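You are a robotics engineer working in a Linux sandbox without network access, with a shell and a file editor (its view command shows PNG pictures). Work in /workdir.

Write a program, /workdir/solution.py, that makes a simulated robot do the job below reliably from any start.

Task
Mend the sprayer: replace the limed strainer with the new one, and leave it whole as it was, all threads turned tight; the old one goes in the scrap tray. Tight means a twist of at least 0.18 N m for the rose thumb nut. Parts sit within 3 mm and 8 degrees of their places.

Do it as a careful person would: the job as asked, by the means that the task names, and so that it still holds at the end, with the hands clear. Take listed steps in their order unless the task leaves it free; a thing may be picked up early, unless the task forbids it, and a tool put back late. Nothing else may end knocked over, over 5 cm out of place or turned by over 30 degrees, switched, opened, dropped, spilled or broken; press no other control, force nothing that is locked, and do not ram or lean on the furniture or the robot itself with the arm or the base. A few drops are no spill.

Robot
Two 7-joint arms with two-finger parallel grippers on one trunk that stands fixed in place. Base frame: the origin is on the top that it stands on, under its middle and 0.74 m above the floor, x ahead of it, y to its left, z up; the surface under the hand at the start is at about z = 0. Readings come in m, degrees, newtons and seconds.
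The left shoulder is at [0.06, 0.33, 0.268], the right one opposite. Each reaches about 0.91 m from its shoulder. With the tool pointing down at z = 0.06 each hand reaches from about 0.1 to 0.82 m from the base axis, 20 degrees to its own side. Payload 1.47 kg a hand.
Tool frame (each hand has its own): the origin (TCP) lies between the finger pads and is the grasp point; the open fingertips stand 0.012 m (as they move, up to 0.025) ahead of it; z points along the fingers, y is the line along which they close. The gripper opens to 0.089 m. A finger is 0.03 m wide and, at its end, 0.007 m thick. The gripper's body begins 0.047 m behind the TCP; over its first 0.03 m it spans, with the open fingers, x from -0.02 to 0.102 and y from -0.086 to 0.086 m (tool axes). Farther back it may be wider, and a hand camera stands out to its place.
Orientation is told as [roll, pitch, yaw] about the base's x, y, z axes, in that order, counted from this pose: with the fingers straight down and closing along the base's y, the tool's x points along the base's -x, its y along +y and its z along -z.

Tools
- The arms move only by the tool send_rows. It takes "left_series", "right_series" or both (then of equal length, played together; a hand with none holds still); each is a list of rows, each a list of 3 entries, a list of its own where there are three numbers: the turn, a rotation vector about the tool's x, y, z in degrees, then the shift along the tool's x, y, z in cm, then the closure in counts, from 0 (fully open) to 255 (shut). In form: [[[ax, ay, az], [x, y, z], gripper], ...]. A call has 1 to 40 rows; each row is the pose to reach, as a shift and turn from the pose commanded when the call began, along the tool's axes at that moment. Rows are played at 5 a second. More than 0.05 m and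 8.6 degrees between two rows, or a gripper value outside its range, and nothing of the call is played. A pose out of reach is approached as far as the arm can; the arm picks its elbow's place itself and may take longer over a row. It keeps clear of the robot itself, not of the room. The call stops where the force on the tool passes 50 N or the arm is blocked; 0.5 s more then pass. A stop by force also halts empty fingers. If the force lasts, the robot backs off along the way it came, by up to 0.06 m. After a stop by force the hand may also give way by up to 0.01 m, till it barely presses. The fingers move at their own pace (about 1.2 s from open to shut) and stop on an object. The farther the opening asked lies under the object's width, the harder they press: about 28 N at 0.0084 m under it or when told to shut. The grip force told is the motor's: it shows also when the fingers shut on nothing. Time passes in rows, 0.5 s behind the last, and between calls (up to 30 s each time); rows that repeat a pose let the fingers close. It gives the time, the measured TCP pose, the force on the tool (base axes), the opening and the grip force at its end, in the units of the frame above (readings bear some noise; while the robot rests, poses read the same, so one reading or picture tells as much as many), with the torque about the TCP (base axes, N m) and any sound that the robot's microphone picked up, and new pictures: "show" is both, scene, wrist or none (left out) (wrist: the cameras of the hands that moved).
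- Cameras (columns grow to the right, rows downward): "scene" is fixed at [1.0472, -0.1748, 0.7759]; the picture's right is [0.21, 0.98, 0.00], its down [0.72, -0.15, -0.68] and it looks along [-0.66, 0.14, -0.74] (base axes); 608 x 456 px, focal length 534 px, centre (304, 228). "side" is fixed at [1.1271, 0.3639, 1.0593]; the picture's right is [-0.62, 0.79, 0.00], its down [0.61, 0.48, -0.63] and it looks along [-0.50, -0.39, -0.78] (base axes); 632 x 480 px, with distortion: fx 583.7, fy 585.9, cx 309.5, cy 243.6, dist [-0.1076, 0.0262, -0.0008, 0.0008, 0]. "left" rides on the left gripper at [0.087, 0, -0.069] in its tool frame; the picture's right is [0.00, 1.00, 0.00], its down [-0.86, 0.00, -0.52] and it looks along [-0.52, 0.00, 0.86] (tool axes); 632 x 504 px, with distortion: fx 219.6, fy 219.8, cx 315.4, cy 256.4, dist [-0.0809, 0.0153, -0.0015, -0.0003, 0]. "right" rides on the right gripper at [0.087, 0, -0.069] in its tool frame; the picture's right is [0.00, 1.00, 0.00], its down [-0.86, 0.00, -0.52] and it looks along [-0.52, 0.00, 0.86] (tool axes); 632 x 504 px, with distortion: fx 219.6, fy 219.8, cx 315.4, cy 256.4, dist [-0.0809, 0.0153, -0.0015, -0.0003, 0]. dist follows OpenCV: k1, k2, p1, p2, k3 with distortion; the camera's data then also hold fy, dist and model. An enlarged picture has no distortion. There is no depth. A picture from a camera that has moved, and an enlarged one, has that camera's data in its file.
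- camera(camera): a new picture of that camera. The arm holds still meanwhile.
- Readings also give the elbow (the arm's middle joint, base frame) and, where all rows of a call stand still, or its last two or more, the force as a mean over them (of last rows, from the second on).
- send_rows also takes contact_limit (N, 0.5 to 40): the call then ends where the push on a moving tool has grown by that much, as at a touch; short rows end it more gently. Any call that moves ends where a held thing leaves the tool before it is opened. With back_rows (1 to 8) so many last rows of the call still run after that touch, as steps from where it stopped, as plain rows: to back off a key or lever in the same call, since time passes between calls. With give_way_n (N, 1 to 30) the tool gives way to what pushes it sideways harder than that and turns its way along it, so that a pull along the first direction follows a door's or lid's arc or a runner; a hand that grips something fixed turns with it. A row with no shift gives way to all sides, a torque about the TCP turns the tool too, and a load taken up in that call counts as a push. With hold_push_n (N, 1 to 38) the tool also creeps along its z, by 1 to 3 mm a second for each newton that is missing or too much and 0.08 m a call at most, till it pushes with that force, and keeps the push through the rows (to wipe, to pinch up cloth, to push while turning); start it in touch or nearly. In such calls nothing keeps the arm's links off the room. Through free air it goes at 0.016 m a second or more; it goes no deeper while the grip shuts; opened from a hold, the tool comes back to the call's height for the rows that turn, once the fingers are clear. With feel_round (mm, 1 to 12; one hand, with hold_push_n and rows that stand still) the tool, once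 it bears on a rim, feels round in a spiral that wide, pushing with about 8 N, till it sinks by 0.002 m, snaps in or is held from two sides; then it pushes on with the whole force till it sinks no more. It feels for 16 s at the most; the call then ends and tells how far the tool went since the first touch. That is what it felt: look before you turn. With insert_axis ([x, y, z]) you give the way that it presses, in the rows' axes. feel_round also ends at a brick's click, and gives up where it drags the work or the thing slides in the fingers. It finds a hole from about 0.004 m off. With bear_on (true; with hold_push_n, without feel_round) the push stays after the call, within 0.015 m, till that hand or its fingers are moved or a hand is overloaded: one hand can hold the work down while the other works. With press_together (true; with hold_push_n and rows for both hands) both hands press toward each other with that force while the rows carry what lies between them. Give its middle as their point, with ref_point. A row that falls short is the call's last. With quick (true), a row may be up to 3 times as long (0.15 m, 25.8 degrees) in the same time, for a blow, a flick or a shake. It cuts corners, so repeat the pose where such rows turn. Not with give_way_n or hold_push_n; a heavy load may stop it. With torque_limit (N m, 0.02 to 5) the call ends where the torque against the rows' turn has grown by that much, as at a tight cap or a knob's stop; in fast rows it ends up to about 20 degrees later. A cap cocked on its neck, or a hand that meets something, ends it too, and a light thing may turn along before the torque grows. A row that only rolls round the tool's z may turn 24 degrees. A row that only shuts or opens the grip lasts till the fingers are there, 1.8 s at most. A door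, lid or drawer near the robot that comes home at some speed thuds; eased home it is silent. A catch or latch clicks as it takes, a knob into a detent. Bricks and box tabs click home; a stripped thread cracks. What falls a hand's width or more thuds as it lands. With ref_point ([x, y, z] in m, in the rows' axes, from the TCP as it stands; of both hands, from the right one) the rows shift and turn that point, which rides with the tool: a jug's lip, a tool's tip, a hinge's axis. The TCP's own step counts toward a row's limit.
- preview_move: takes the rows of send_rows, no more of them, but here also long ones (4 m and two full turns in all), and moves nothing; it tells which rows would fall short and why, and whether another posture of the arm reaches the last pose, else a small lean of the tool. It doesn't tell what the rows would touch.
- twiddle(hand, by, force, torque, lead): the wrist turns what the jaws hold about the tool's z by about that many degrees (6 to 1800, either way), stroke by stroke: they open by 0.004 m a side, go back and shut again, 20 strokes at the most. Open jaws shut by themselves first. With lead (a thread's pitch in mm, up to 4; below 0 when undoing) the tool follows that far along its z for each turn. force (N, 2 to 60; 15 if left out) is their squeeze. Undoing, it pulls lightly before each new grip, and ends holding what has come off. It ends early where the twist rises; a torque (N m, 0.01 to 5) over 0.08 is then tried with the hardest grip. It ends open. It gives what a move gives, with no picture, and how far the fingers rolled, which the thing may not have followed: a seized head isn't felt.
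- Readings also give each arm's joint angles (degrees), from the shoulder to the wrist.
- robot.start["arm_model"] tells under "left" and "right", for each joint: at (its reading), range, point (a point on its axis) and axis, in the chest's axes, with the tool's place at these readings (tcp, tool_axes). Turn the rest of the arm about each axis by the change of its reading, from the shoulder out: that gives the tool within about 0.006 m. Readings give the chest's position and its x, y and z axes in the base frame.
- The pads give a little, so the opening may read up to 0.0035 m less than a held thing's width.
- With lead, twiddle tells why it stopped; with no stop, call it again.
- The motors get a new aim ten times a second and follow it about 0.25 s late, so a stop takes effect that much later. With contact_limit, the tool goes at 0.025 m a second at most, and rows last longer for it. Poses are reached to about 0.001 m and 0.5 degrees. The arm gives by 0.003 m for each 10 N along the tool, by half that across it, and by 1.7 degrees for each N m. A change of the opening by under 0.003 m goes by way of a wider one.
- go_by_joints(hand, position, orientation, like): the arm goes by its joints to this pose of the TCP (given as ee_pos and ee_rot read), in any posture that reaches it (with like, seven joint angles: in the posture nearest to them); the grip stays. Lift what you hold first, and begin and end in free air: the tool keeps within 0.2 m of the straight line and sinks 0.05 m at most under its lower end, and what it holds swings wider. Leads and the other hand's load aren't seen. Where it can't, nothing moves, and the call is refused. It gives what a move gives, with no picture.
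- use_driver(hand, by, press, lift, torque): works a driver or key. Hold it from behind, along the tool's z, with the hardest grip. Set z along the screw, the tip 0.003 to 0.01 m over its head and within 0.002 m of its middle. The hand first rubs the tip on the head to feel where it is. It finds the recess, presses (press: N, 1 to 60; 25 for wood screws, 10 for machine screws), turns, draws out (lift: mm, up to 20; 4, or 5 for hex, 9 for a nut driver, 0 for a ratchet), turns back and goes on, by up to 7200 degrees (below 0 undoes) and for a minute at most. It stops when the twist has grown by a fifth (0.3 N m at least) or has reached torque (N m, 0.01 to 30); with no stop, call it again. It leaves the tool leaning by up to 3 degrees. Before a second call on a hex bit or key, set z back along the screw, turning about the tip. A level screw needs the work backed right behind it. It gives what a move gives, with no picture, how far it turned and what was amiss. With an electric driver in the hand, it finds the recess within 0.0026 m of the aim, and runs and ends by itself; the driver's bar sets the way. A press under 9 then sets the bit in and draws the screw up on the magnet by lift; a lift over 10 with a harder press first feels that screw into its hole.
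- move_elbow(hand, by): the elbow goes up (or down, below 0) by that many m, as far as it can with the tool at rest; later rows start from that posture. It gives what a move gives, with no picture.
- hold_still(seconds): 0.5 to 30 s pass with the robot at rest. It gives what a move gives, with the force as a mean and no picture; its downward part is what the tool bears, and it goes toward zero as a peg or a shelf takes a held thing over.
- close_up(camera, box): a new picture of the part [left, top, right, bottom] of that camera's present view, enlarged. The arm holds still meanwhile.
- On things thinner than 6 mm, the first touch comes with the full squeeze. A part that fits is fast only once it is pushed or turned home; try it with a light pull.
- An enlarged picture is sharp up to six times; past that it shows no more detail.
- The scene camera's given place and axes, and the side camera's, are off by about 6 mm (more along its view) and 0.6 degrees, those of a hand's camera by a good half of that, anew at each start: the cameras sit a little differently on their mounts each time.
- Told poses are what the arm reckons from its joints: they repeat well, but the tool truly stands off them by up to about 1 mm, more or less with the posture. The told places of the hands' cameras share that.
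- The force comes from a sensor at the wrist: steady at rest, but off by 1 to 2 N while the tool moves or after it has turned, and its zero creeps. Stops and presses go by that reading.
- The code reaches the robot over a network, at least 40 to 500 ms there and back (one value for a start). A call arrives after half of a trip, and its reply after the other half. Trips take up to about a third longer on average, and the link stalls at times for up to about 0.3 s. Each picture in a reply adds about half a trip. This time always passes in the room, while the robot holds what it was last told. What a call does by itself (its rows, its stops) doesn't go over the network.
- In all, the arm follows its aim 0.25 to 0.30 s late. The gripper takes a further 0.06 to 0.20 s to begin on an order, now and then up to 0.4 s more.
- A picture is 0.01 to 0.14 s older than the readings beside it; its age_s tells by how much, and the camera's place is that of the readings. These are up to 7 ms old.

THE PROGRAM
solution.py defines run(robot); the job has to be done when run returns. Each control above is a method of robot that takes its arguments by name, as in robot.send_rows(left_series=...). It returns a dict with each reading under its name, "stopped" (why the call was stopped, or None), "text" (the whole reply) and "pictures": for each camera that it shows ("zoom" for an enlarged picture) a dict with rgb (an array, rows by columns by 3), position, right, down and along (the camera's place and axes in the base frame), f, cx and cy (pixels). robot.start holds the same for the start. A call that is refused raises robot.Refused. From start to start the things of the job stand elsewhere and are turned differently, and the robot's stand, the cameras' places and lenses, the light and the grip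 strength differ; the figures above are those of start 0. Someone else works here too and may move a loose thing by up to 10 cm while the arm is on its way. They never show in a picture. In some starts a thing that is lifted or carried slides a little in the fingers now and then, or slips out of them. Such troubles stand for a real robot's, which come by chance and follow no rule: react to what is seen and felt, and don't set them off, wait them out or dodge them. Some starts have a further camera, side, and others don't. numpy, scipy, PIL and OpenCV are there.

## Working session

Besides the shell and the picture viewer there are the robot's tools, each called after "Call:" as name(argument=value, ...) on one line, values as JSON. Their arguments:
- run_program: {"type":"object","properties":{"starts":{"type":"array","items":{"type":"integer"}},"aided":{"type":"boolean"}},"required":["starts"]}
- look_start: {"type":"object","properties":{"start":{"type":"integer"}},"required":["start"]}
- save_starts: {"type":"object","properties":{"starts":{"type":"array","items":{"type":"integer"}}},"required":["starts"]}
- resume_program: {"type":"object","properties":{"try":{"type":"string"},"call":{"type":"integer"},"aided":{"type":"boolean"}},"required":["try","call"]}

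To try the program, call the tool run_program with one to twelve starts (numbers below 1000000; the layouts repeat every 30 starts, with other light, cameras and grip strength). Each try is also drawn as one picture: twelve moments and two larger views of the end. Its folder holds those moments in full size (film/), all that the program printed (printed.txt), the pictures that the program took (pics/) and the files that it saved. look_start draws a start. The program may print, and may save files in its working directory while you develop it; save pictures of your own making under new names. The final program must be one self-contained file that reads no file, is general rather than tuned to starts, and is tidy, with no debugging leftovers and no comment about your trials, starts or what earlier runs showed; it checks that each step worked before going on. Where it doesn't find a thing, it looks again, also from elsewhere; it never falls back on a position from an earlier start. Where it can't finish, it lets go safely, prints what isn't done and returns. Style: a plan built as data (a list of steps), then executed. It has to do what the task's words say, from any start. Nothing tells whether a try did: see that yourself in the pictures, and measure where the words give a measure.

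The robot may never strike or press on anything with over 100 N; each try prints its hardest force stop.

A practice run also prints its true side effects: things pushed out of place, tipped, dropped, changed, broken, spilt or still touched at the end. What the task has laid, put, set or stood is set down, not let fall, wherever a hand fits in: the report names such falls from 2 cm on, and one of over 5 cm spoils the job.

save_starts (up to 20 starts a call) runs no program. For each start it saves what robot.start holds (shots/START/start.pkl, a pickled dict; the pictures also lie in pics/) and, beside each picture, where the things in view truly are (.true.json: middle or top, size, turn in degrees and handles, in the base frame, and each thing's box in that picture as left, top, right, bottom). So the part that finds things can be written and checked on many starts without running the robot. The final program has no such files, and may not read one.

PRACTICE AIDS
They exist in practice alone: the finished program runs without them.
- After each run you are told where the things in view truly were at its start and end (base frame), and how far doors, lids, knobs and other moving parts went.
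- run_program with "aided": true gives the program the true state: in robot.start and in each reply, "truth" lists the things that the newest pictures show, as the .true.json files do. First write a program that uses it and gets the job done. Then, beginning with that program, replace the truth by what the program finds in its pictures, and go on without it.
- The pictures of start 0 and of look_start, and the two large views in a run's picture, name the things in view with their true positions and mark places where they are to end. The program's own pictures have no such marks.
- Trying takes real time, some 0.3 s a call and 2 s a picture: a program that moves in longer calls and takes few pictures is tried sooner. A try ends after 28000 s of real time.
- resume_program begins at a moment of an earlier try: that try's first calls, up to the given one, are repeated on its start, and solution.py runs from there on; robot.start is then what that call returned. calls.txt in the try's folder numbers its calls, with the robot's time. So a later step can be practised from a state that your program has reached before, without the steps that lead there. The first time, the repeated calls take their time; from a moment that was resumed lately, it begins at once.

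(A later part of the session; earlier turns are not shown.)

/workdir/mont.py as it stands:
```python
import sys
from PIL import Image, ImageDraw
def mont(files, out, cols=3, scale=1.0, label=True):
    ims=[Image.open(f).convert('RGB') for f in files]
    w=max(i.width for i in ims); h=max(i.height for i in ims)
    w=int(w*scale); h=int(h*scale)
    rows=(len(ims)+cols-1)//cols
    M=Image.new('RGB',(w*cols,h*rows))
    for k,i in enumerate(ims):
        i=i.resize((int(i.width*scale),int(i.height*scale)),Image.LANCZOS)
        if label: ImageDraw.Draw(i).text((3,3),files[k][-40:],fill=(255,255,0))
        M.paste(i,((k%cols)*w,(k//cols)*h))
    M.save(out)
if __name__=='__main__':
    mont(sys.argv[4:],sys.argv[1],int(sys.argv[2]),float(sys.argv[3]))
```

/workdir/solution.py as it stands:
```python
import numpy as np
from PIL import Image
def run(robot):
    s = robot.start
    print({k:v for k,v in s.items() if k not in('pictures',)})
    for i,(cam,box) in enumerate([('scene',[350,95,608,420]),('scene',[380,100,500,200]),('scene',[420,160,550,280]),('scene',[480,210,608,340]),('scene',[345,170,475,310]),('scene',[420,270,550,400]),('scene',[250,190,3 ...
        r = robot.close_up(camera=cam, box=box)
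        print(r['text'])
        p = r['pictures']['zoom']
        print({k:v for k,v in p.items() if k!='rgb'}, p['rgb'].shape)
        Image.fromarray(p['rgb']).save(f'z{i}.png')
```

View /workdir/pics/m.png

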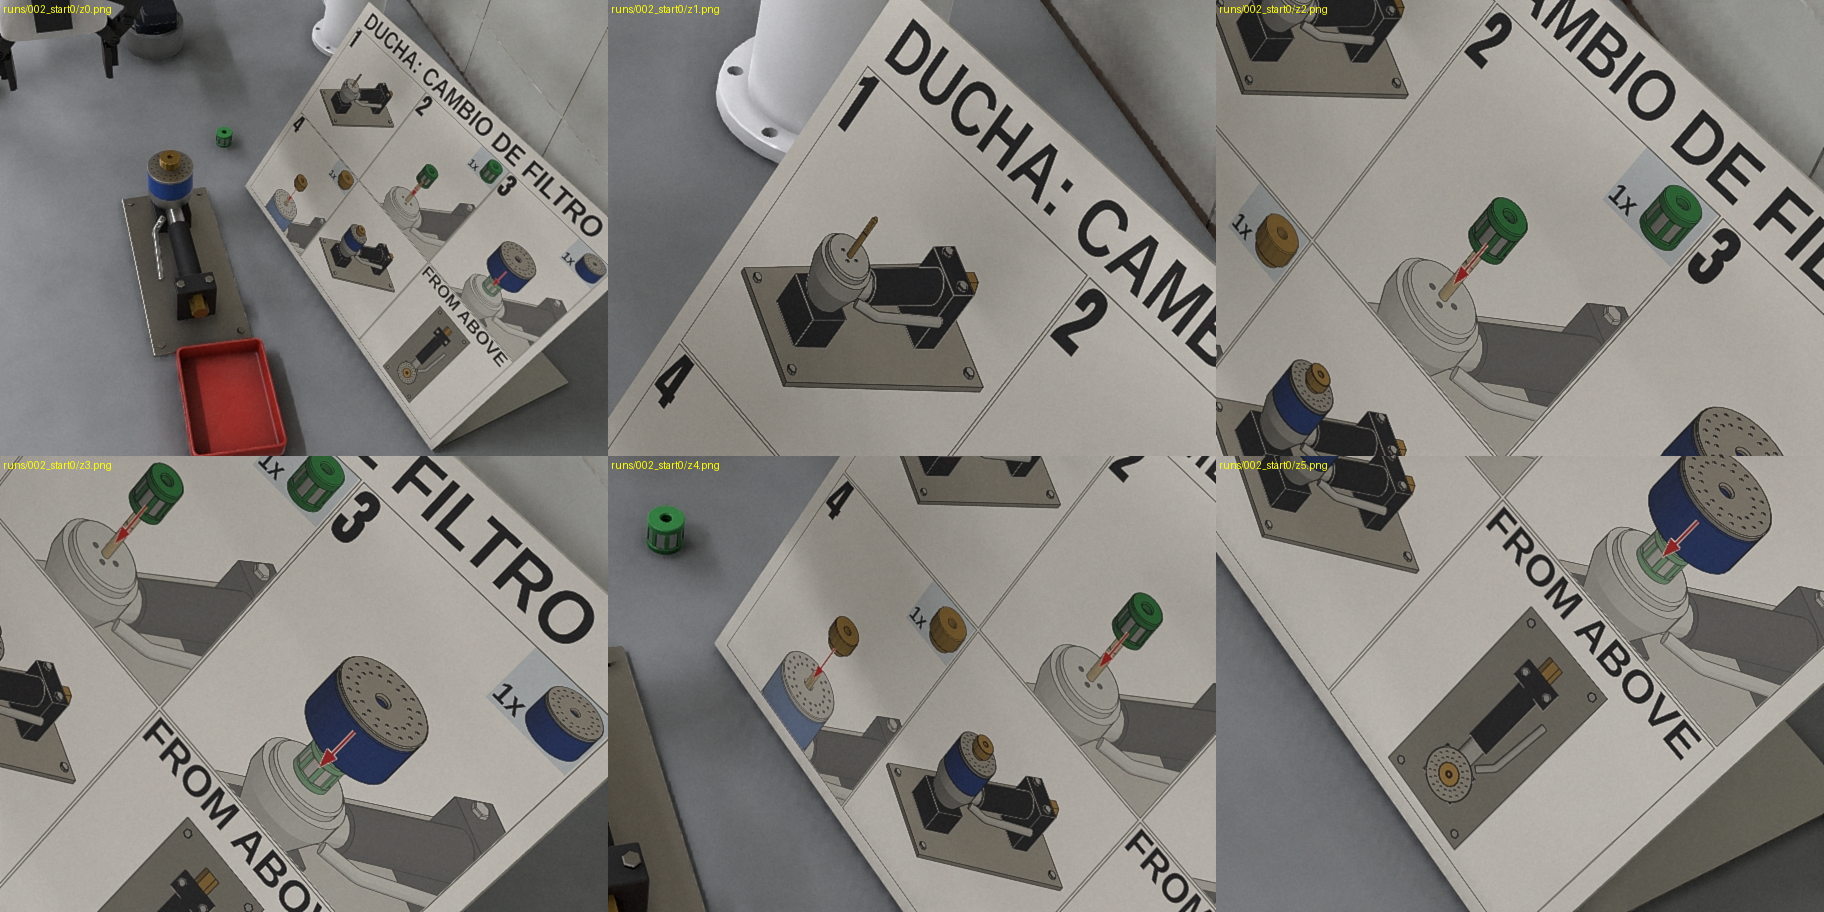

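View /workdir/pics/m2.png

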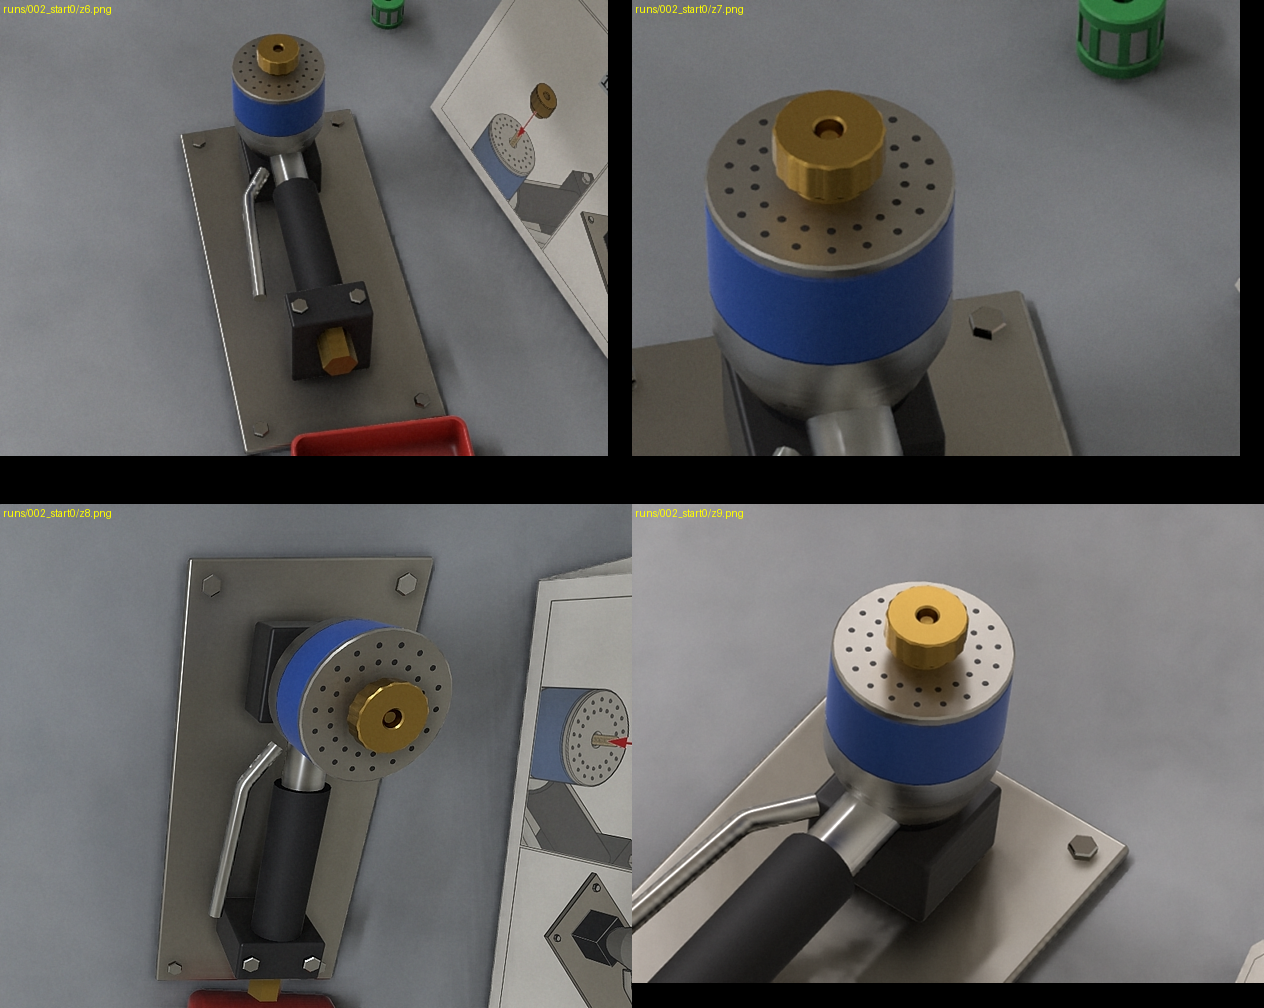

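```bash
cd /workdir; ls shots/0 shots/0/pics; python3 - <<'EOF'
import json,pickle,glob,numpy as np
for s in range(20):
    st=pickle.load(open(f'shots/{s}/start.pkl','rb'))
    th={}
    for f in glob.glob(f'shots/{s}/pics/*.true.json'):
        for t in json.load(open(f))['things']: th[t['name']]=t
    print(s, list(st['pictures']), 'L',st['left_ee_pos'],st['left_ee_rot'],'R',st['right_ee_pos'],st['right_ee_rot'], 'scene',st['pictures']['scene']['position'], st['pictures']['scene']['f'],st['pictures']['scene']['rgb'].shape, st['chest position'])
    for n,t in th.items():
        if n!='gun scrap': print('    ',n,t.get('centre',t.get('top')),t['size'],t['yaw'],t.get('tilt'),t.get('foot_top_z'))
EOF
python3 mont.py pics/m.png 4 0.8 shots/{1..12}/pics/000_scene.png
```

```text
shots/0:
pics
start.pkl

shots/0/pics:
000_left.json
000_left.png
000_left.true.json
000_right.json
000_right.png
000_right.true.json
000_scene.json
000_scene.png
000_scene.true.json
000_side.json
000_side.png
000_side.true.json
0 ['scene', 'right', 'left', 'side'] L [0.38, 0.0952, 0.3681] [0.0, 0.0, 0.0] R [0.4315, -0.168, 0.306] [0.0, 0.0, 0.0] scene [ 1.0472 -0.1748  0.7759] 533.5 (456, 608, 3) [-0.0, 0.0001, 0.268]
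     new strainer [0.265, 0.057, 0.011] [0.024, 0.024, 0.022] 170.0 0 [0.0, 0.022]
     spray rose [0.4, -0.05, 0.092] [0.058, 0.058, 0.033] -90.0 0 [0.075, 0.108]
     rose thumb nut [0.4, -0.05, 0.116] [0.026, 0.026, 0.016] -90.0 0 [0.108, 0.124]
     leaflet [0.544, 0.205, 0.133] [0.42, 0.193, 0.265] 13.0 0 [0.0, 0.265]
     scrap tray [0.675, -0.04, 0.014] [0.13, 0.1, 0.028] -4.0 0 [0.0, 0.028]
1 ['scene', 'right', 'left', 'side'] L [0.3289, 0.2122, 0.3726] [0.1, 0.0, 0.0] R [0.3682, -0.1329, 0.3643] [0.0, 0.0, 0.0] scene [1.2188 0.6727 1.0161] 626.4 (456, 608, 3) [0.0, 0.0001, 0.2681]
     new strainer [0.843, -0.002, 0.011] [0.024, 0.024, 0.022] -98.0 0 [0.0, 0.022]
     spray rose [0.6, 0.05, 0.092] [0.058, 0.058, 0.033] 90.0 0 [0.075, 0.108]
     rose thumb nut [0.6, 0.05, 0.116] [0.026, 0.026, 0.016] 90.0 0 [0.108, 0.124]
     leaflet [0.462, -0.145, 0.133] [0.42, 0.193, 0.265] 176.0 0 [0.0, 0.265]
     scrap tray [0.243, 0.124, 0.014] [0.13, 0.1, 0.028] 163.0 0 [0.0, 0.028]
2 ['scene', 'right', 'left', 'side'] L [0.3838, 0.077, 0.3987] [0.0, 0.0, -0.1] R [0.3953, -0.2408, 0.3175] [0.0, 0.0, -0.1] scene [ 0.9769 -0.5217  0.7316] 558.2 (456, 608, 3) [-0.0001, -0.0, 0.2681]
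     new strainer [0.276, -0.047, 0.011] [0.024, 0.024, 0.022] 39.0 0 [0.0, 0.022]
     spray rose [0.4, -0.05, 0.092] [0.058, 0.058, 0.033] -90.0 0 [0.075, 0.108]
     rose thumb nut [0.4, -0.05, 0.116] [0.026, 0.026, 0.016] -90.0 0 [0.108, 0.124]
     leaflet [0.354, 0.133, 0.133] [0.42, 0.193, 0.265] 5.0 0 [0.0, 0.265]
3 ['scene', 'right', 'left', 'side'] L [0.3163, 0.2306, 0.3867] [0.0, 0.0, 0.0] R [0.3767, -0.1077, 0.3971] [0.0, 0.0, 0.0] scene [1.1479 0.4278 0.6404] 558.8 (456, 608, 3) [-0.0001, -0.0001, 0.2679]
     new strainer [0.725, 0.104, 0.011] [0.024, 0.024, 0.022] 160.0 0 [0.0, 0.022]
     spray rose [0.6, 0.05, 0.092] [0.058, 0.058, 0.033] 90.0 0 [0.075, 0.108]
     rose thumb nut [0.6, 0.05, 0.116] [0.026, 0.026, 0.016] 90.0 0 [0.108, 0.124]
     scrap tray [0.303, 0.173, 0.014] [0.13, 0.1, 0.028] 156.0 0 [0.0, 0.028]
     leaflet [0.61, -0.139, 0.133] [0.42, 0.193, 0.265] 175.0 0 [0.0, 0.265]
4 ['scene', 'right', 'left', 'side'] L [0.4171, 0.2002, 0.3026] [0.0, 0.0, 0.1] R [0.4242, -0.1841, 0.3012] [0.0, 0.0, 0.1] scene [-0.5739 -0.6649  0.911 ] 626.4 (456, 608, 3) [-0.0001, -0.0, 0.2679]
     new strainer [0.246, 0.141, 0.011] [0.024, 0.024, 0.022] -67.0 0 [0.0, 0.022]
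     spray rose [0.2, 0.05, 0.092] [0.058, 0.058, 0.033] -180.0 0 [0.075, 0.108]
     rose thumb nut [0.2, 0.05, 0.116] [0.026, 0.026, 0.016] -180.0 0 [0.108, 0.124]
     leaflet [0.496, 0.052, 0.133] [0.42, 0.193, 0.265] -100.0 0 [0.0, 0.265]
     scrap tray [0.254, -0.271, 0.014] [0.13, 0.1, 0.028] -76.0 0 [0.0, 0.028]
5 ['scene', 'right', 'left', 'side'] L [0.3729, 0.2747, 0.3127] [0.1, 0.0, 0.1] R [0.3185, -0.0308, 0.3645] [0.0, 0.0, 0.1] scene [1.0682 0.3179 0.8622] 596.5 (456, 608, 3) [0.0, 0.0, 0.268]
     new strainer [0.582, 0.218, 0.011] [0.024, 0.024, 0.022] 144.0 0 [0.0, 0.022]
     spray rose [0.6, 0.05, 0.092] [0.058, 0.058, 0.033] 90.0 0 [0.075, 0.108]
     rose thumb nut [0.6, 0.05, 0.116] [0.026, 0.026, 0.016] 90.0 0 [0.108, 0.124]
     scrap tray [0.291, 0.178, 0.014] [0.13, 0.1, 0.028] 167.0 0 [0.0, 0.028]
     leaflet [0.59, -0.191, 0.133] [0.42, 0.193, 0.265] 160.0 0 [0.0, 0.265]
6 ['scene', 'right', 'left', 'side'] L [0.3916, -0.0109, 0.3926] [0.0, -0.1, 0.0] R [0.3911, -0.5077, 0.3431] [0.0, 0.0, 0.0] scene [0.5787 0.5035 0.6856] 545.8 (456, 608, 3) [0.0001, 0.0001, 0.2681]
     new strainer [0.214, -0.248, 0.011] [0.024, 0.024, 0.022] 89.0 0 [0.0, 0.022]
     spray rose [0.1, -0.15, 0.092] [0.058, 0.058, 0.033] 0.0 0 [0.075, 0.108]
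     rose thumb nut [0.1, -0.15, 0.116] [0.026, 0.026, 0.016] 0.0 0 [0.108, 0.124]
7 ['scene', 'right', 'left', 'side'] L [0.3214, 0.2233, 0.3996] [0.0, 0.0, 0.0] R [0.379, -0.0984, 0.3037] [0.0, 0.0, 0.0] scene [0.9645 0.5456 0.8187] 570.7 (456, 608, 3) [0.0, 0.0001, 0.2679]
     new strainer [0.69, 0.082, 0.011] [0.024, 0.024, 0.022] 128.0 0 [0.0, 0.022]
     spray rose [0.6, 0.05, 0.092] [0.058, 0.058, 0.033] 90.0 0 [0.075, 0.108]
     rose thumb nut [0.6, 0.05, 0.116] [0.026, 0.026, 0.016] 90.0 0 [0.108, 0.124]
     leaflet [0.645, -0.181, 0.133] [0.42, 0.193, 0.265] 175.0 0 [0.0, 0.265]
     scrap tray [0.274, 0.137, 0.014] [0.13, 0.1, 0.028] 177.0 0 [0.0, 0.028]
8 ['scene', 'right', 'left', 'side'] L [0.3181, -0.0392, 0.4031] [0.0, 0.0, 0.0] R [0.3475, -0.5385, 0.3768] [0.0, 0.0, 0.0] scene [-0.3625 -0.0281  0.7049] 626.4 (456, 608, 3) [0.0002, 0.0, 0.268]
     new strainer [0.259, -0.038, 0.011] [0.024, 0.024, 0.022] 50.0 0 [0.0, 0.022]
     spray rose [0.177, -0.106, 0.092] [0.058, 0.058, 0.033] -135.0 0 [0.075, 0.108]
     rose thumb nut [0.177, -0.106, 0.116] [0.026, 0.026, 0.016] -135.0 0 [0.108, 0.124]
     leaflet [0.431, 0.018, 0.133] [0.42, 0.193, 0.265] -53.0 0 [0.0, 0.265]
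     scrap tray [0.341, -0.348, 0.014] [0.13, 0.1, 0.028] -57.0 0 [0.0, 0.028]
9 ['scene', 'right', 'left', 'side'] L [0.3173, -0.0496, 0.4106] [0.0, 0.0, 0.0] R [0.3986, -0.5021, 0.3373] [0.0, 0.0, 0.0] scene [ 0.3157 -1.0242  0.635 ] 532.1 (456, 608, 3) [0.0, -0.0001, 0.2681]
     new strainer [0.076, -0.089, 0.011] [0.024, 0.024, 0.022] -94.0 0 [0.0, 0.022]
     spray rose [0.25, -0.15, 0.092] [0.058, 0.058, 0.033] -180.0 0 [0.075, 0.108]
     rose thumb nut [0.25, -0.15, 0.116] [0.026, 0.026, 0.016] -180.0 0 [0.108, 0.124]
     leaflet [0.544, -0.298, 0.133] [0.42, 0.193, 0.265] -69.0 0 [0.0, 0.265]
     scrap tray [0.248, -0.446, 0.014] [0.13, 0.1, 0.028] -120.0 0 [0.0, 0.028]
10 ['scene', 'right', 'left', 'side'] L [0.3129, 0.2355, 0.3843] [-0.1, 0.1, 0.0] R [0.3778, -0.104, 0.3433] [0.0, 0.0, 0.0] scene [1.0213 0.5627 0.6248] 546.1 (456, 608, 3) [-0.0001, -0.0001, 0.2681]
     new strainer [0.664, 0.224, 0.011] [0.024, 0.024, 0.022] 55.0 0 [0.0, 0.022]
     spray rose [0.5, 0.05, 0.092] [0.058, 0.058, 0.033] 90.0 0 [0.075, 0.108]
     rose thumb nut [0.5, 0.05, 0.116] [0.026, 0.026, 0.016] 90.0 0 [0.108, 0.124]
     leaflet [0.574, -0.139, 0.133] [0.42, 0.193, 0.265] -168.0 0 [0.0, 0.265]
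     scrap tray [0.183, 0.131, 0.014] [0.13, 0.1, 0.028] -180.0 0 [0.0, 0.028]
11 ['scene', 'right', 'left', 'side'] L [0.3993, 0.2343, 0.3276] [0.0, 0.0, 0.0] R [0.3727, -0.1201, 0.3473] [0.0, 0.0, 0.0] scene [1.0595 0.2504 0.8521] 582.0 (456, 608, 3) [-0.0, -0.0001, 0.268]
     new strainer [0.706, 0.039, 0.011] [0.024, 0.024, 0.022] -180.0 0 [0.0, 0.022]
     spray rose [0.6, 0.05, 0.092] [0.058, 0.058, 0.033] 90.0 0 [0.075, 0.108]
     rose thumb nut [0.6, 0.05, 0.116] [0.026, 0.026, 0.016] 90.0 0 [0.108, 0.124]
     scrap tray [0.25, -0.049, 0.014] [0.13, 0.1, 0.028] 150.0 0 [0.0, 0.028]
     leaflet [0.636, -0.143, 0.133] [0.42, 0.193, 0.265] 169.0 0 [0.0, 0.266]
12 ['scene', 'right', 'left', 'side'] L [0.3655, 0.1404, 0.3338] [-0.1, 0.0, -0.1] R [0.3811, -0.2623, 0.352] [0.0, -0.1, 0.0] scene [ 1.322  -0.6303  0.973 ] 626.4 (456, 608, 3) [-0.0001, -0.0001, 0.2678]
     new strainer [0.384, -0.021, 0.011] [0.024, 0.024, 0.022] 175.0 0 [0.0, 0.022]
     spray rose [0.5, -0.05, 0.092] [0.058, 0.058, 0.033] -90.0 0 [0.075, 0.108]
     rose thumb nut [0.5, -0.05, 0.116] [0.026, 0.026, 0.016] -90.0 0 [0.108, 0.124]
     leaflet [0.649, 0.192, 0.133] [0.42, 0.193, 0.265] -3.0 0 [0.0, 0.265]
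13 ['scene', 'right', 'left', 'side'] L [0.3184, -0.033, 0.3892] [0.0, 0.0, 0.0] R [0.3269, -0.33, 0.3568] [0.0, 0.0, -0.1] scene [ 0.2815 -0.902   0.6272] 517.6 (456, 608, 3) [0.0001, 0.0001, 0.2679]
     new strainer [0.332, -0.083, 0.011] [0.024, 0.024, 0.022] 168.0 0 [0.0, 0.022]
     spray rose [0.25, -0.1, 0.092] [0.058, 0.058, 0.033] -180.0 0 [0.075, 0.108]
     rose thumb nut [0.25, -0.1, 0.116] [0.026, 0.026, 0.016] -180.0 0 [0.108, 0.124]
     scrap tray [0.195, -0.373, 0.014] [0.13, 0.1, 0.028] -80.0 0 [0.0, 0.028]
     leaflet [0.55, -0.095, 0.133] [0.42, 0.193, 0.265] -73.0 0 [0.0, 0.265]
14 ['scene', 'right', 'left', 'side'] L [0.3184, -0.0367, 0.3952] [0.0, 0.0, 0.0] R [0.3265, -0.4227, 0.3621] [0.0, 0.0, 0.0] scene [-0.1575  0.3606  0.6416] 618.3 (456, 608, 3) [0.0, -0.0, 0.2679]
     new strainer [0.105, -0.112, 0.011] [0.024, 0.024, 0.022] -67.0 0 [0.0, 0.022]
     spray rose [0.25, -0.15, 0.092] [0.058, 0.058, 0.033] -180.0 0 [0.075, 0.108]
     rose thumb nut [0.25, -0.15, 0.116] [0.026, 0.026, 0.016] -180.0 0 [0.108, 0.124]
     leaflet [0.483, -0.282, 0.133] [0.42, 0.193, 0.265] -93.0 0 [0.0, 0.265]
     scrap tray [0.254, -0.452, 0.014] [0.13, 0.1, 0.028] -69.0 0 [0.0, 0.028]
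15 ['scene', 'right', 'left', 'side'] L [0.3609, 0.1519, 0.3569] [0.0, -0.1, 0.0] R [0.367, -0.1369, 0.362] [0.0, 0.0, 0.0] scene [0.9218 0.5234 0.8322] 546.9 (456, 608, 3) [0.0, -0.0001, 0.2678]
     new strainer [0.808, 0.094, 0.011] [0.024, 0.024, 0.022] -32.0 0 [0.0, 0.022]
     spray rose [0.6, 0.05, 0.092] [0.058, 0.058, 0.033] 90.0 0 [0.075, 0.108]
     rose thumb nut [0.6, 0.05, 0.116] [0.026, 0.026, 0.016] 90.0 0 [0.108, 0.124]
     leaflet [0.61, -0.218, 0.133] [0.42, 0.193, 0.265] -164.0 0 [0.0, 0.265]
     scrap tray [0.28, -0.026, 0.014] [0.13, 0.1, 0.028] -153.0 0 [0.0, 0.028]
16 ['scene', 'right', 'left', 'side'] L [0.3838, 0.0775, 0.3833] [0.0, 0.0, -0.1] R [0.3312, -0.2093, 0.3996] [0.1, 0.0, -0.1] scene [ 1.2962 -0.258   1.1796] 626.4 (456, 608, 3) [-0.0001, -0.0, 0.268]
     new strainer [0.292, -0.151, 0.011] [0.024, 0.024, 0.022] 78.0 0 [0.0, 0.022]
     spray rose [0.5, -0.05, 0.092] [0.058, 0.058, 0.033] -90.0 0 [0.075, 0.108]
     rose thumb nut [0.5, -0.05, 0.116] [0.026, 0.026, 0.016] -90.0 0 [0.108, 0.124]
     leaflet [0.537, 0.206, 0.133] [0.42, 0.193, 0.265] 17.0 0 [0.0, 0.265]
17 ['scene', 'right', 'left', 'side'] L [0.3779, 0.4399, 0.3374] [0.0, 0.0, 0.0] R [0.461, 0.0302, 0.3049] [-0.1, 0.0, 0.0] scene [0.6477 0.7246 0.6847] 585.0 (456, 608, 3) [-0.0001, 0.0001, 0.2679]
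     new strainer [0.302, 0.221, 0.011] [0.024, 0.024, 0.022] 31.0 0 [0.0, 0.022]
     spray rose [0.248, 0.177, 0.092] [0.058, 0.058, 0.033] 135.0 0 [0.075, 0.108]
     rose thumb nut [0.248, 0.177, 0.116] [0.026, 0.026, 0.016] 135.0 0 [0.108, 0.124]
     leaflet [0.493, 0.047, 0.133] [0.42, 0.193, 0.265] -148.0 0 [0.0, 0.265]
18 ['scene', 'right', 'left', 'side'] L [0.3802, 0.0947, 0.3714] [-0.1, -0.1, 0.1] R [0.3437, -0.1867, 0.3514] [0.0, 0.0, 0.0] scene [ 1.0035 -0.2528  0.8542] 523.1 (456, 608, 3) [-0.0001, -0.0001, 0.2678]
     new strainer [0.418, -0.181, 0.011] [0.024, 0.024, 0.022] -39.0 0 [0.0, 0.022]
     spray rose [0.4, -0.05, 0.092] [0.058, 0.058, 0.033] -90.0 0 [0.075, 0.108]
     rose thumb nut [0.4, -0.05, 0.116] [0.026, 0.026, 0.016] -90.0 0 [0.108, 0.124]
     leaflet [0.406, 0.163, 0.133] [0.42, 0.193, 0.265] 19.0 0 [0.0, 0.265]
19 ['scene', 'right', 'left', 'side'] L [0.3912, -0.019, 0.4071] [0.0, 0.0, 0.0] R [0.4187, -0.4469, 0.31] [0.0, 0.0, 0.0] scene [ 0.8216 -0.68    0.6503] 557.7 (456, 608, 3) [-0.0002, -0.0, 0.268]
     new strainer [0.246, 0.021, 0.011] [0.024, 0.024, 0.022] 179.0 0 [0.0, 0.022]
     spray rose [0.177, -0.106, 0.092] [0.058, 0.058, 0.033] -135.0 0 [0.075, 0.108]
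     rose thumb nut [0.177, -0.106, 0.116] [0.026, 0.026, 0.016] -135.0 0 [0.108, 0.124]
     leaflet [0.501, 0.043, 0.133] [0.42, 0.193, 0.265] -33.0 0 [0.0, 0.265]
     scrap tray [0.266, -0.356, 0.014] [0.13, 0.1, 0.028] -14.0 0 [0.0, 0.028]
```

View /workdir/pics/m.png

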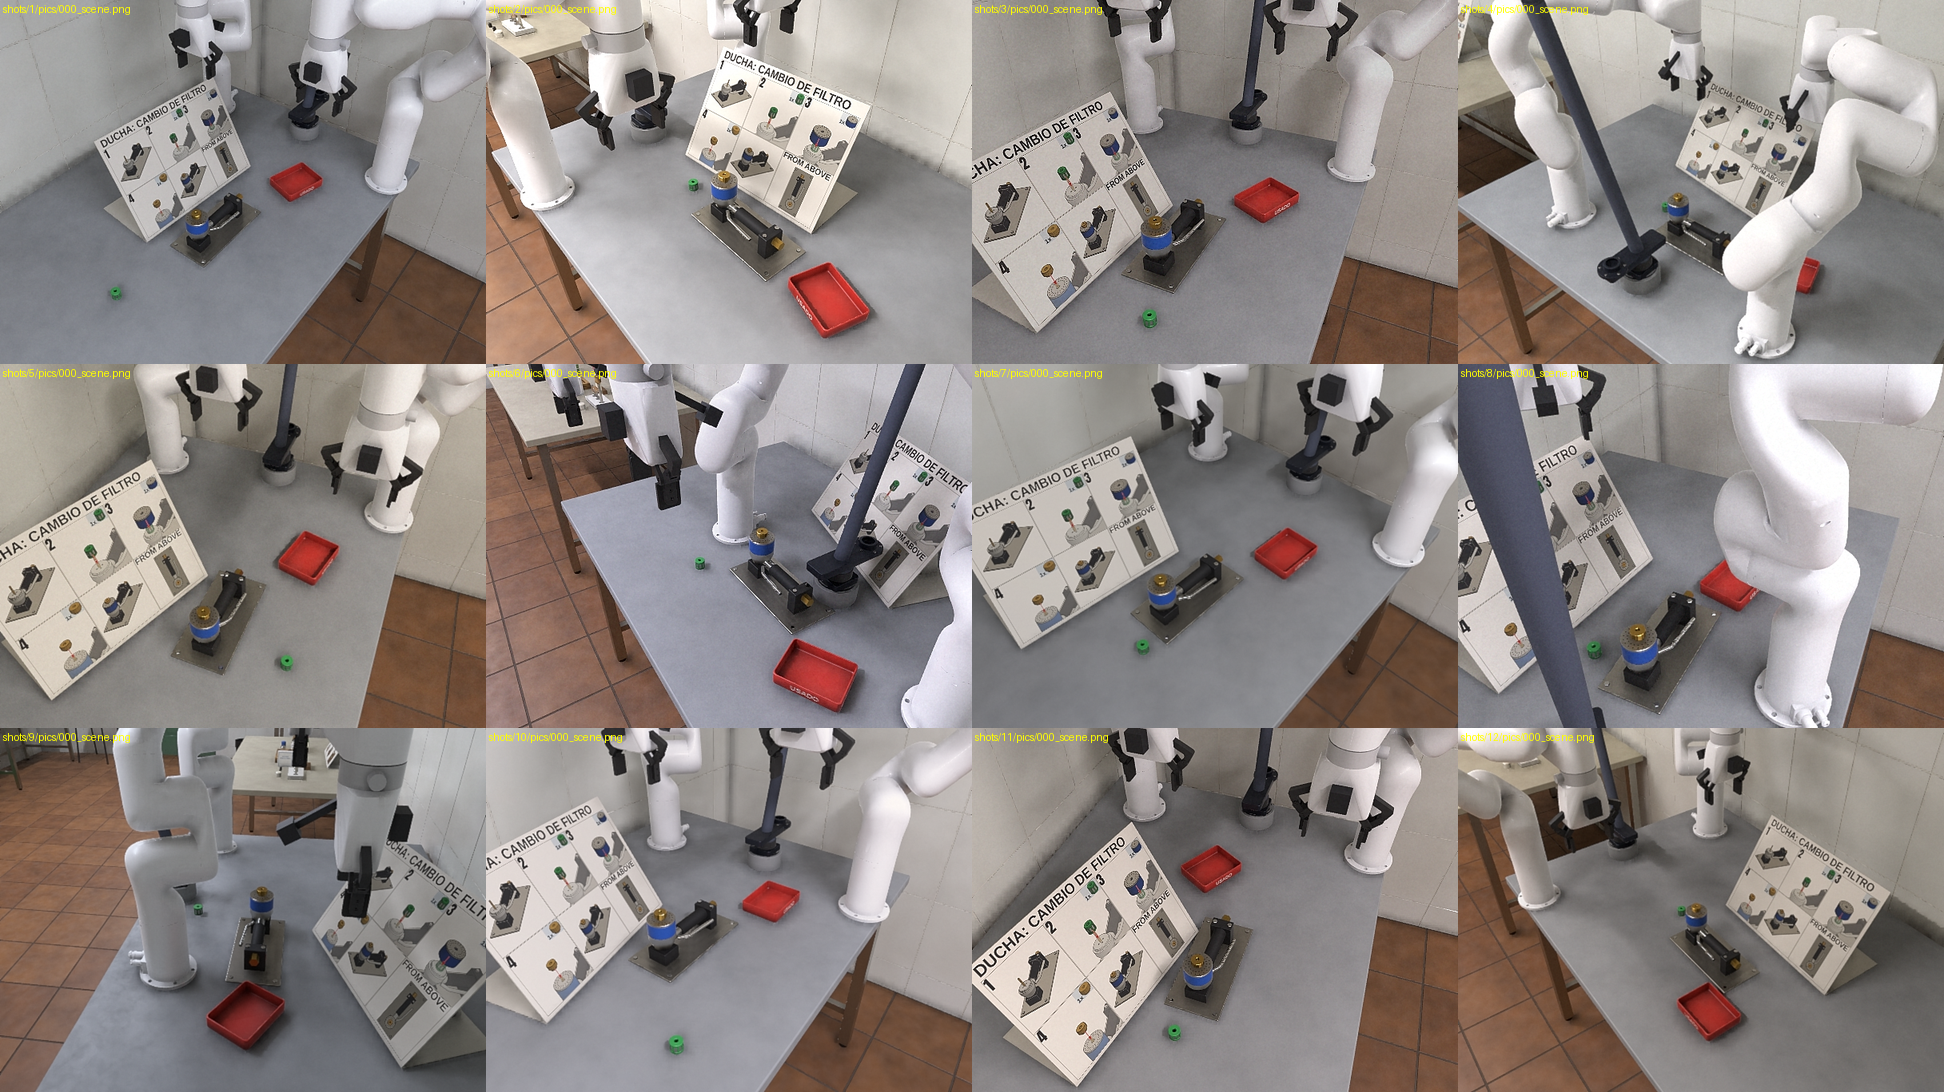

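```bash
cd /workdir; python3 - <<'EOF'
import json,pickle,glob,numpy as np
for s in range(20):
    th={}
    for f in glob.glob(f'shots/{s}/pics/*.true.json'):
        for t in json.load(open(f))['things']: th[t['name']]=t
    print(s, th.get('gun scrap'), list(th))
EOF
python3 mont.py pics/m.png 4 0.8 shots/{13..19}/pics/000_scene.png shots/{6,8,9,17,19}/pics/000_side.png
```

```text
0 {'name': 'gun scrap', 'top': [0.675, -0.04, 0.004], 'size': [0.124, 0.094], 'yaw': -4.0} ['new strainer', 'spray rose', 'rose thumb nut', 'gun scrap', 'leaflet', 'scrap tray']
1 {'name': 'gun scrap', 'top': [0.243, 0.124, 0.004], 'size': [0.124, 0.094], 'yaw': 163.0} ['new strainer', 'spray rose', 'rose thumb nut', 'gun scrap', 'leaflet', 'scrap tray']
2 {'name': 'gun scrap', 'top': [0.709, -0.055, 0.004], 'size': [0.124, 0.094], 'yaw': -15.0} ['new strainer', 'spray rose', 'rose thumb nut', 'gun scrap', 'leaflet']
3 {'name': 'gun scrap', 'top': [0.303, 0.173, 0.004], 'size': [0.124, 0.094], 'yaw': 156.0} ['new strainer', 'spray rose', 'rose thumb nut', 'gun scrap', 'scrap tray', 'leaflet']
4 {'name': 'gun scrap', 'top': [0.254, -0.271, 0.004], 'size': [0.124, 0.094], 'yaw': -76.0} ['new strainer', 'spray rose', 'rose thumb nut', 'gun scrap', 'leaflet', 'scrap tray']
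5 {'name': 'gun scrap', 'top': [0.291, 0.178, 0.004], 'size': [0.124, 0.094], 'yaw': 167.0} ['new strainer', 'spray rose', 'rose thumb nut', 'gun scrap', 'scrap tray', 'leaflet']
6 {'name': 'gun scrap', 'top': [0.189, 0.155, 0.004], 'size': [0.124, 0.094], 'yaw': 118.0} ['new strainer', 'spray rose', 'rose thumb nut', 'gun scrap']
7 {'name': 'gun scrap', 'top': [0.274, 0.137, 0.004], 'size': [0.124, 0.094], 'yaw': 177.0} ['new strainer', 'spray rose', 'rose thumb nut', 'gun scrap', 'leaflet', 'scrap tray']
8 {'name': 'gun scrap', 'top': [0.341, -0.348, 0.004], 'size': [0.124, 0.094], 'yaw': -57.0} ['new strainer', 'spray rose', 'rose thumb nut', 'gun scrap', 'leaflet', 'scrap tray']
9 {'name': 'gun scrap', 'top': [0.248, -0.446, 0.004], 'size': [0.124, 0.094], 'yaw': -120.0} ['new strainer', 'spray rose', 'rose thumb nut', 'gun scrap', 'leaflet', 'scrap tray']
10 {'name': 'gun scrap', 'top': [0.183, 0.131, 0.004], 'size': [0.124, 0.094], 'yaw': -180.0} ['new strainer', 'spray rose', 'rose thumb nut', 'gun scrap', 'leaflet', 'scrap tray']
11 {'name': 'gun scrap', 'top': [0.25, -0.049, 0.004], 'size': [0.124, 0.094], 'yaw': 150.0} ['new strainer', 'spray rose', 'rose thumb nut', 'gun scrap', 'scrap tray', 'leaflet']
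12 {'name': 'gun scrap', 'top': [0.727, -0.18, 0.004], 'size': [0.124, 0.094], 'yaw': 0.0} ['new strainer', 'spray rose', 'rose thumb nut', 'gun scrap', 'leaflet']
13 {'name': 'gun scrap', 'top': [0.195, -0.373, 0.004], 'size': [0.124, 0.094], 'yaw': -80.0} ['new strainer', 'spray rose', 'rose thumb nut', 'gun scrap', 'scrap tray', 'leaflet']
14 {'name': 'gun scrap', 'top': [0.254, -0.452, 0.004], 'size': [0.124, 0.094], 'yaw': -69.0} ['new strainer', 'spray rose', 'rose thumb nut', 'gun scrap', 'leaflet', 'scrap tray']
15 {'name': 'gun scrap', 'top': [0.28, -0.026, 0.004], 'size': [0.124, 0.094], 'yaw': -153.0} ['new strainer', 'spray rose', 'rose thumb nut', 'gun scrap', 'leaflet', 'scrap tray']
16 {'name': 'gun scrap', 'top': [0.847, -0.122, 0.004], 'size': [0.124, 0.094], 'yaw': 23.0} ['new strainer', 'spray rose', 'rose thumb nut', 'gun scrap', 'leaflet']
17 {'name': 'gun scrap', 'top': [0.093, -0.145, 0.004], 'size': [0.124, 0.094], 'yaw': -123.0} ['new strainer', 'spray rose', 'rose thumb nut', 'gun scrap', 'leaflet']
18 {'name': 'gun scrap', 'top': [0.718, -0.086, 0.004], 'size': [0.124, 0.094], 'yaw': 7.0} ['new strainer', 'spray rose', 'rose thumb nut', 'gun scrap', 'leaflet']
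19 {'name': 'gun scrap', 'top': [0.266, -0.356, 0.004], 'size': [0.124, 0.094], 'yaw': -14.0} ['new strainer', 'spray rose', 'rose thumb nut', 'gun scrap', 'leaflet', 'scrap tray']
```

View /workdir/pics/m.png

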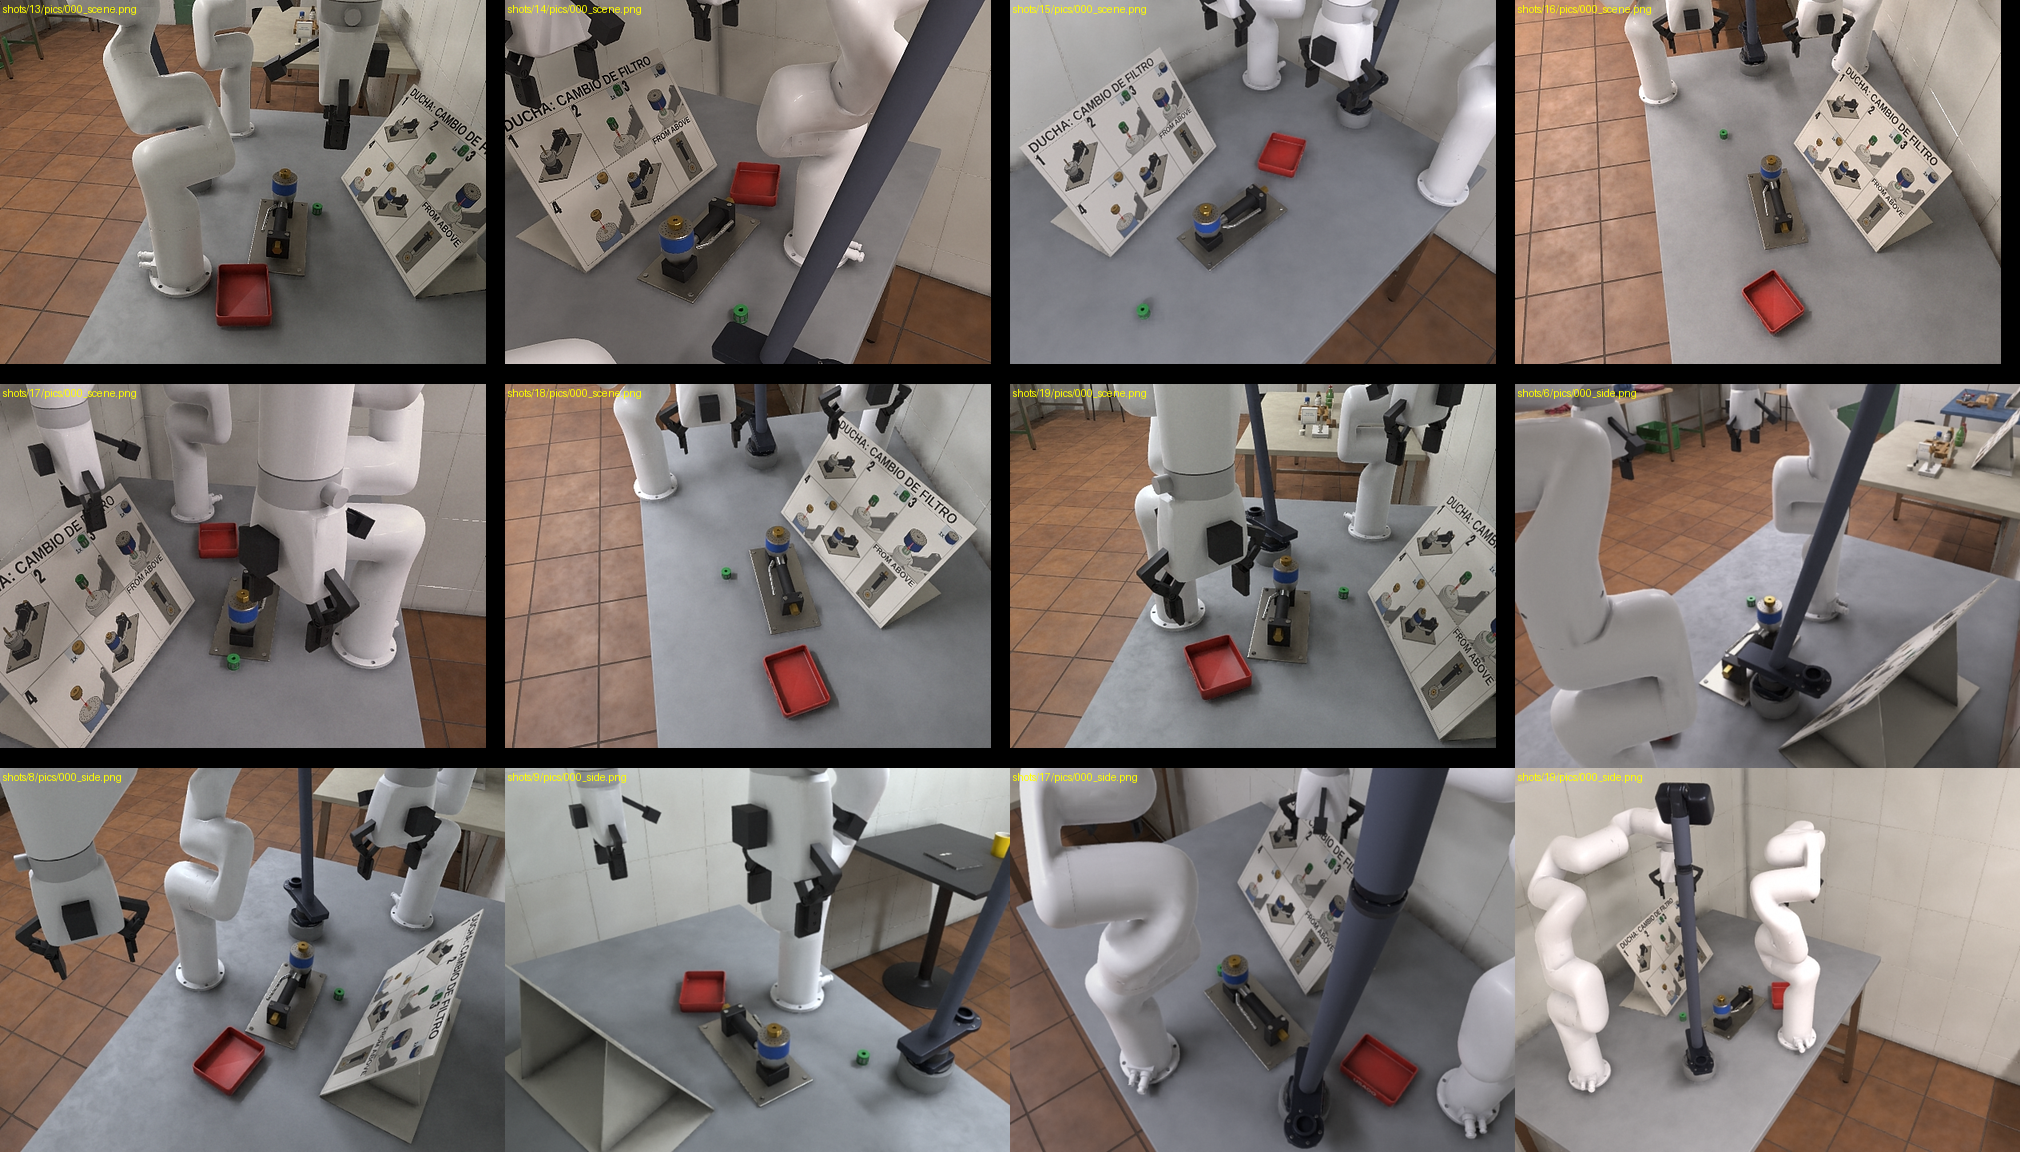

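```bash
mkdir -p /workdir/dev; cd /workdir; cat > dev/lib0.py <<'EOF'
import numpy as np, pickle, json
from PIL import Image
from scipy.spatial.transform import Rotation as Rot
R0=np.diag([-1.,1,-1])
def Rof(rot): return Rot.from_euler('xyz',rot,degrees=True).as_matrix()@R0
class H:
    def __init__(s,robot,hand):
        s.r=robot; s.h=hand; s.last=robot.start; s.g=0
    def up(s,rep,tag=''):
        if s.h+'_ee_pos' in rep: s.last=rep
        h=s.h
        if tag is not None and h+'_ee_pos' in rep:
            extra=[l for l in rep['text'].split('\n') if not l.startswith(('left_','right_','chest','time'))]
            print(tag,'t',rep['time'],rep[h+'_ee_pos'],rep[h+'_ee_rot'],'F',rep[h+'_force'],'M',rep[h+'_moment'],'w',rep[h+'_width'],rep[h+'_finger_force'],'q',rep[h+'_joint angles'],rep['stopped'],extra)
        return rep
    @property
    def p(s): return np.array(s.last[s.h+'_ee_pos'])
    @property
    def R(s): return Rof(s.last[s.h+'_ee_rot'])
    def rows(s,p,R=None,g=None,step=0.04,ang=8,hold=0):
        R=s.R if R is None else R
        g=s.g if g is None else g
        d=s.R.T@(np.array(p)-s.p); rv=Rot.from_matrix(s.R.T@R).as_rotvec(degrees=True)
        n=max(1,int(np.ceil(np.linalg.norm(d)/step)),int(np.ceil(np.linalg.norm(rv)/ang)))
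        rows=[[list(map(float,rv*k/n)),list(map(float,d*100*k/n)),g] for k in range(1,n+1)]
        return rows+[rows[-1]]*hold
    def go(s,p,R=None,g=None,step=0.04,ang=8,hold=0,tag='go',**kw):
        rows=s.rows(p,R,g,step,ang,hold)
        if g is not None: s.g=g
        return s.up(s.r.send_rows(**{s.h+'_series':rows},**kw),tag)
    def grip(s,g,tag='grip',n=3):
        s.g=g
        return s.up(s.r.send_rows(**{s.h+'_series':[[[0,0,0],[0,0,0],g]]*n}),tag+str(g))
    def zoom(s,P,half=0.03,name=None,cam=None):
        if cam is None:
            cam=s.h
            pos=s.p+s.R@np.array([0.087,0,-0.069]); A=s.R@np.array([[0,1,0],[-0.856,0,-0.5175],[-0.5175,0,0.856]]).T
            c=s.r.start['pictures'].get(cam) or dict(f=219.6,cx=315.4,cy=256.4)
        else:
            c=s.r.start['pictures'].get(cam) or s.r.camera(camera=cam)['pictures'][cam]; pos=c['position']; A=np.array([c['right'],c['down'],c['along']]).T
        q=A.T@(np.array(P)-pos); x=q[:2]/q[2]; k=c.get('dist',[0,0]); r2=x@x
        u=x*(1+k[0]*r2+k[1]*r2*r2)*c['f']+[c['cx'],c['cy']]; h=half/q[2]*c['f']
        rep=s.r.close_up(camera=cam,box=[float(u[0]-h*1.25),float(u[1]-h),float(u[0]+h*1.25),float(u[1]+h)])
        z=rep['pictures']['zoom']
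        if name:
            Image.fromarray(z['rgb']).save(name+'.png')
            pickle.dump(dict(pic=z,p=s.p,R=s.R,truth=rep.get('truth'),w=s.last[s.h+'_width']),open(name+'.pkl','wb'))
        return rep
def down(yaw): return Rof([0,0,yaw])
EOF
cat > dev/e1.py <<'EOF'
def run(robot):
    a=H(robot,'right')
    N=np.array([0.4,-0.05,0.124])
    for g in (50,100,150,200,255,0):
        a.grip(g)
    for k,yaw in enumerate((0,-60,-120,-180)):
        print(robot.preview_move(right_series=a.rows(N+[0,0,0.05],down(yaw))))
        a.go(N+[0,0,0.05],down(yaw))
        a.go(N+[0,0,0.05],down(yaw),show='wrist')
        r=a.zoom(N,0.035,f'nut{k}')
    print({k:v for k,v in r.items() if k!='pictures'})
    a.go(N+[0,0,0.05],down(-90),g=140)
    a.go(N+[0,0,0.012],down(-90),contact_limit=5)
    a.go(N+[0,0,0.012],down(-90),contact_limit=5)
    a.zoom(N,0.06,'s0',cam='scene')
    a.grip(200)
    a.zoom(N,0.06,'s1',cam='scene')
    a.zoom(N,0.03,'w1')
    r=a.up(robot.twiddle(hand='right',by=-360,force=20,lead=-1.0,torque=0.6),'tw')
    print({k:v for k,v in r.items() if k!='pictures'})
    r=a.zoom(N,0.03,'w2'); print(r.get('truth'))
EOF
cat dev/lib0.py dev/e1.py > solution.py
```

```text
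(no output)
```

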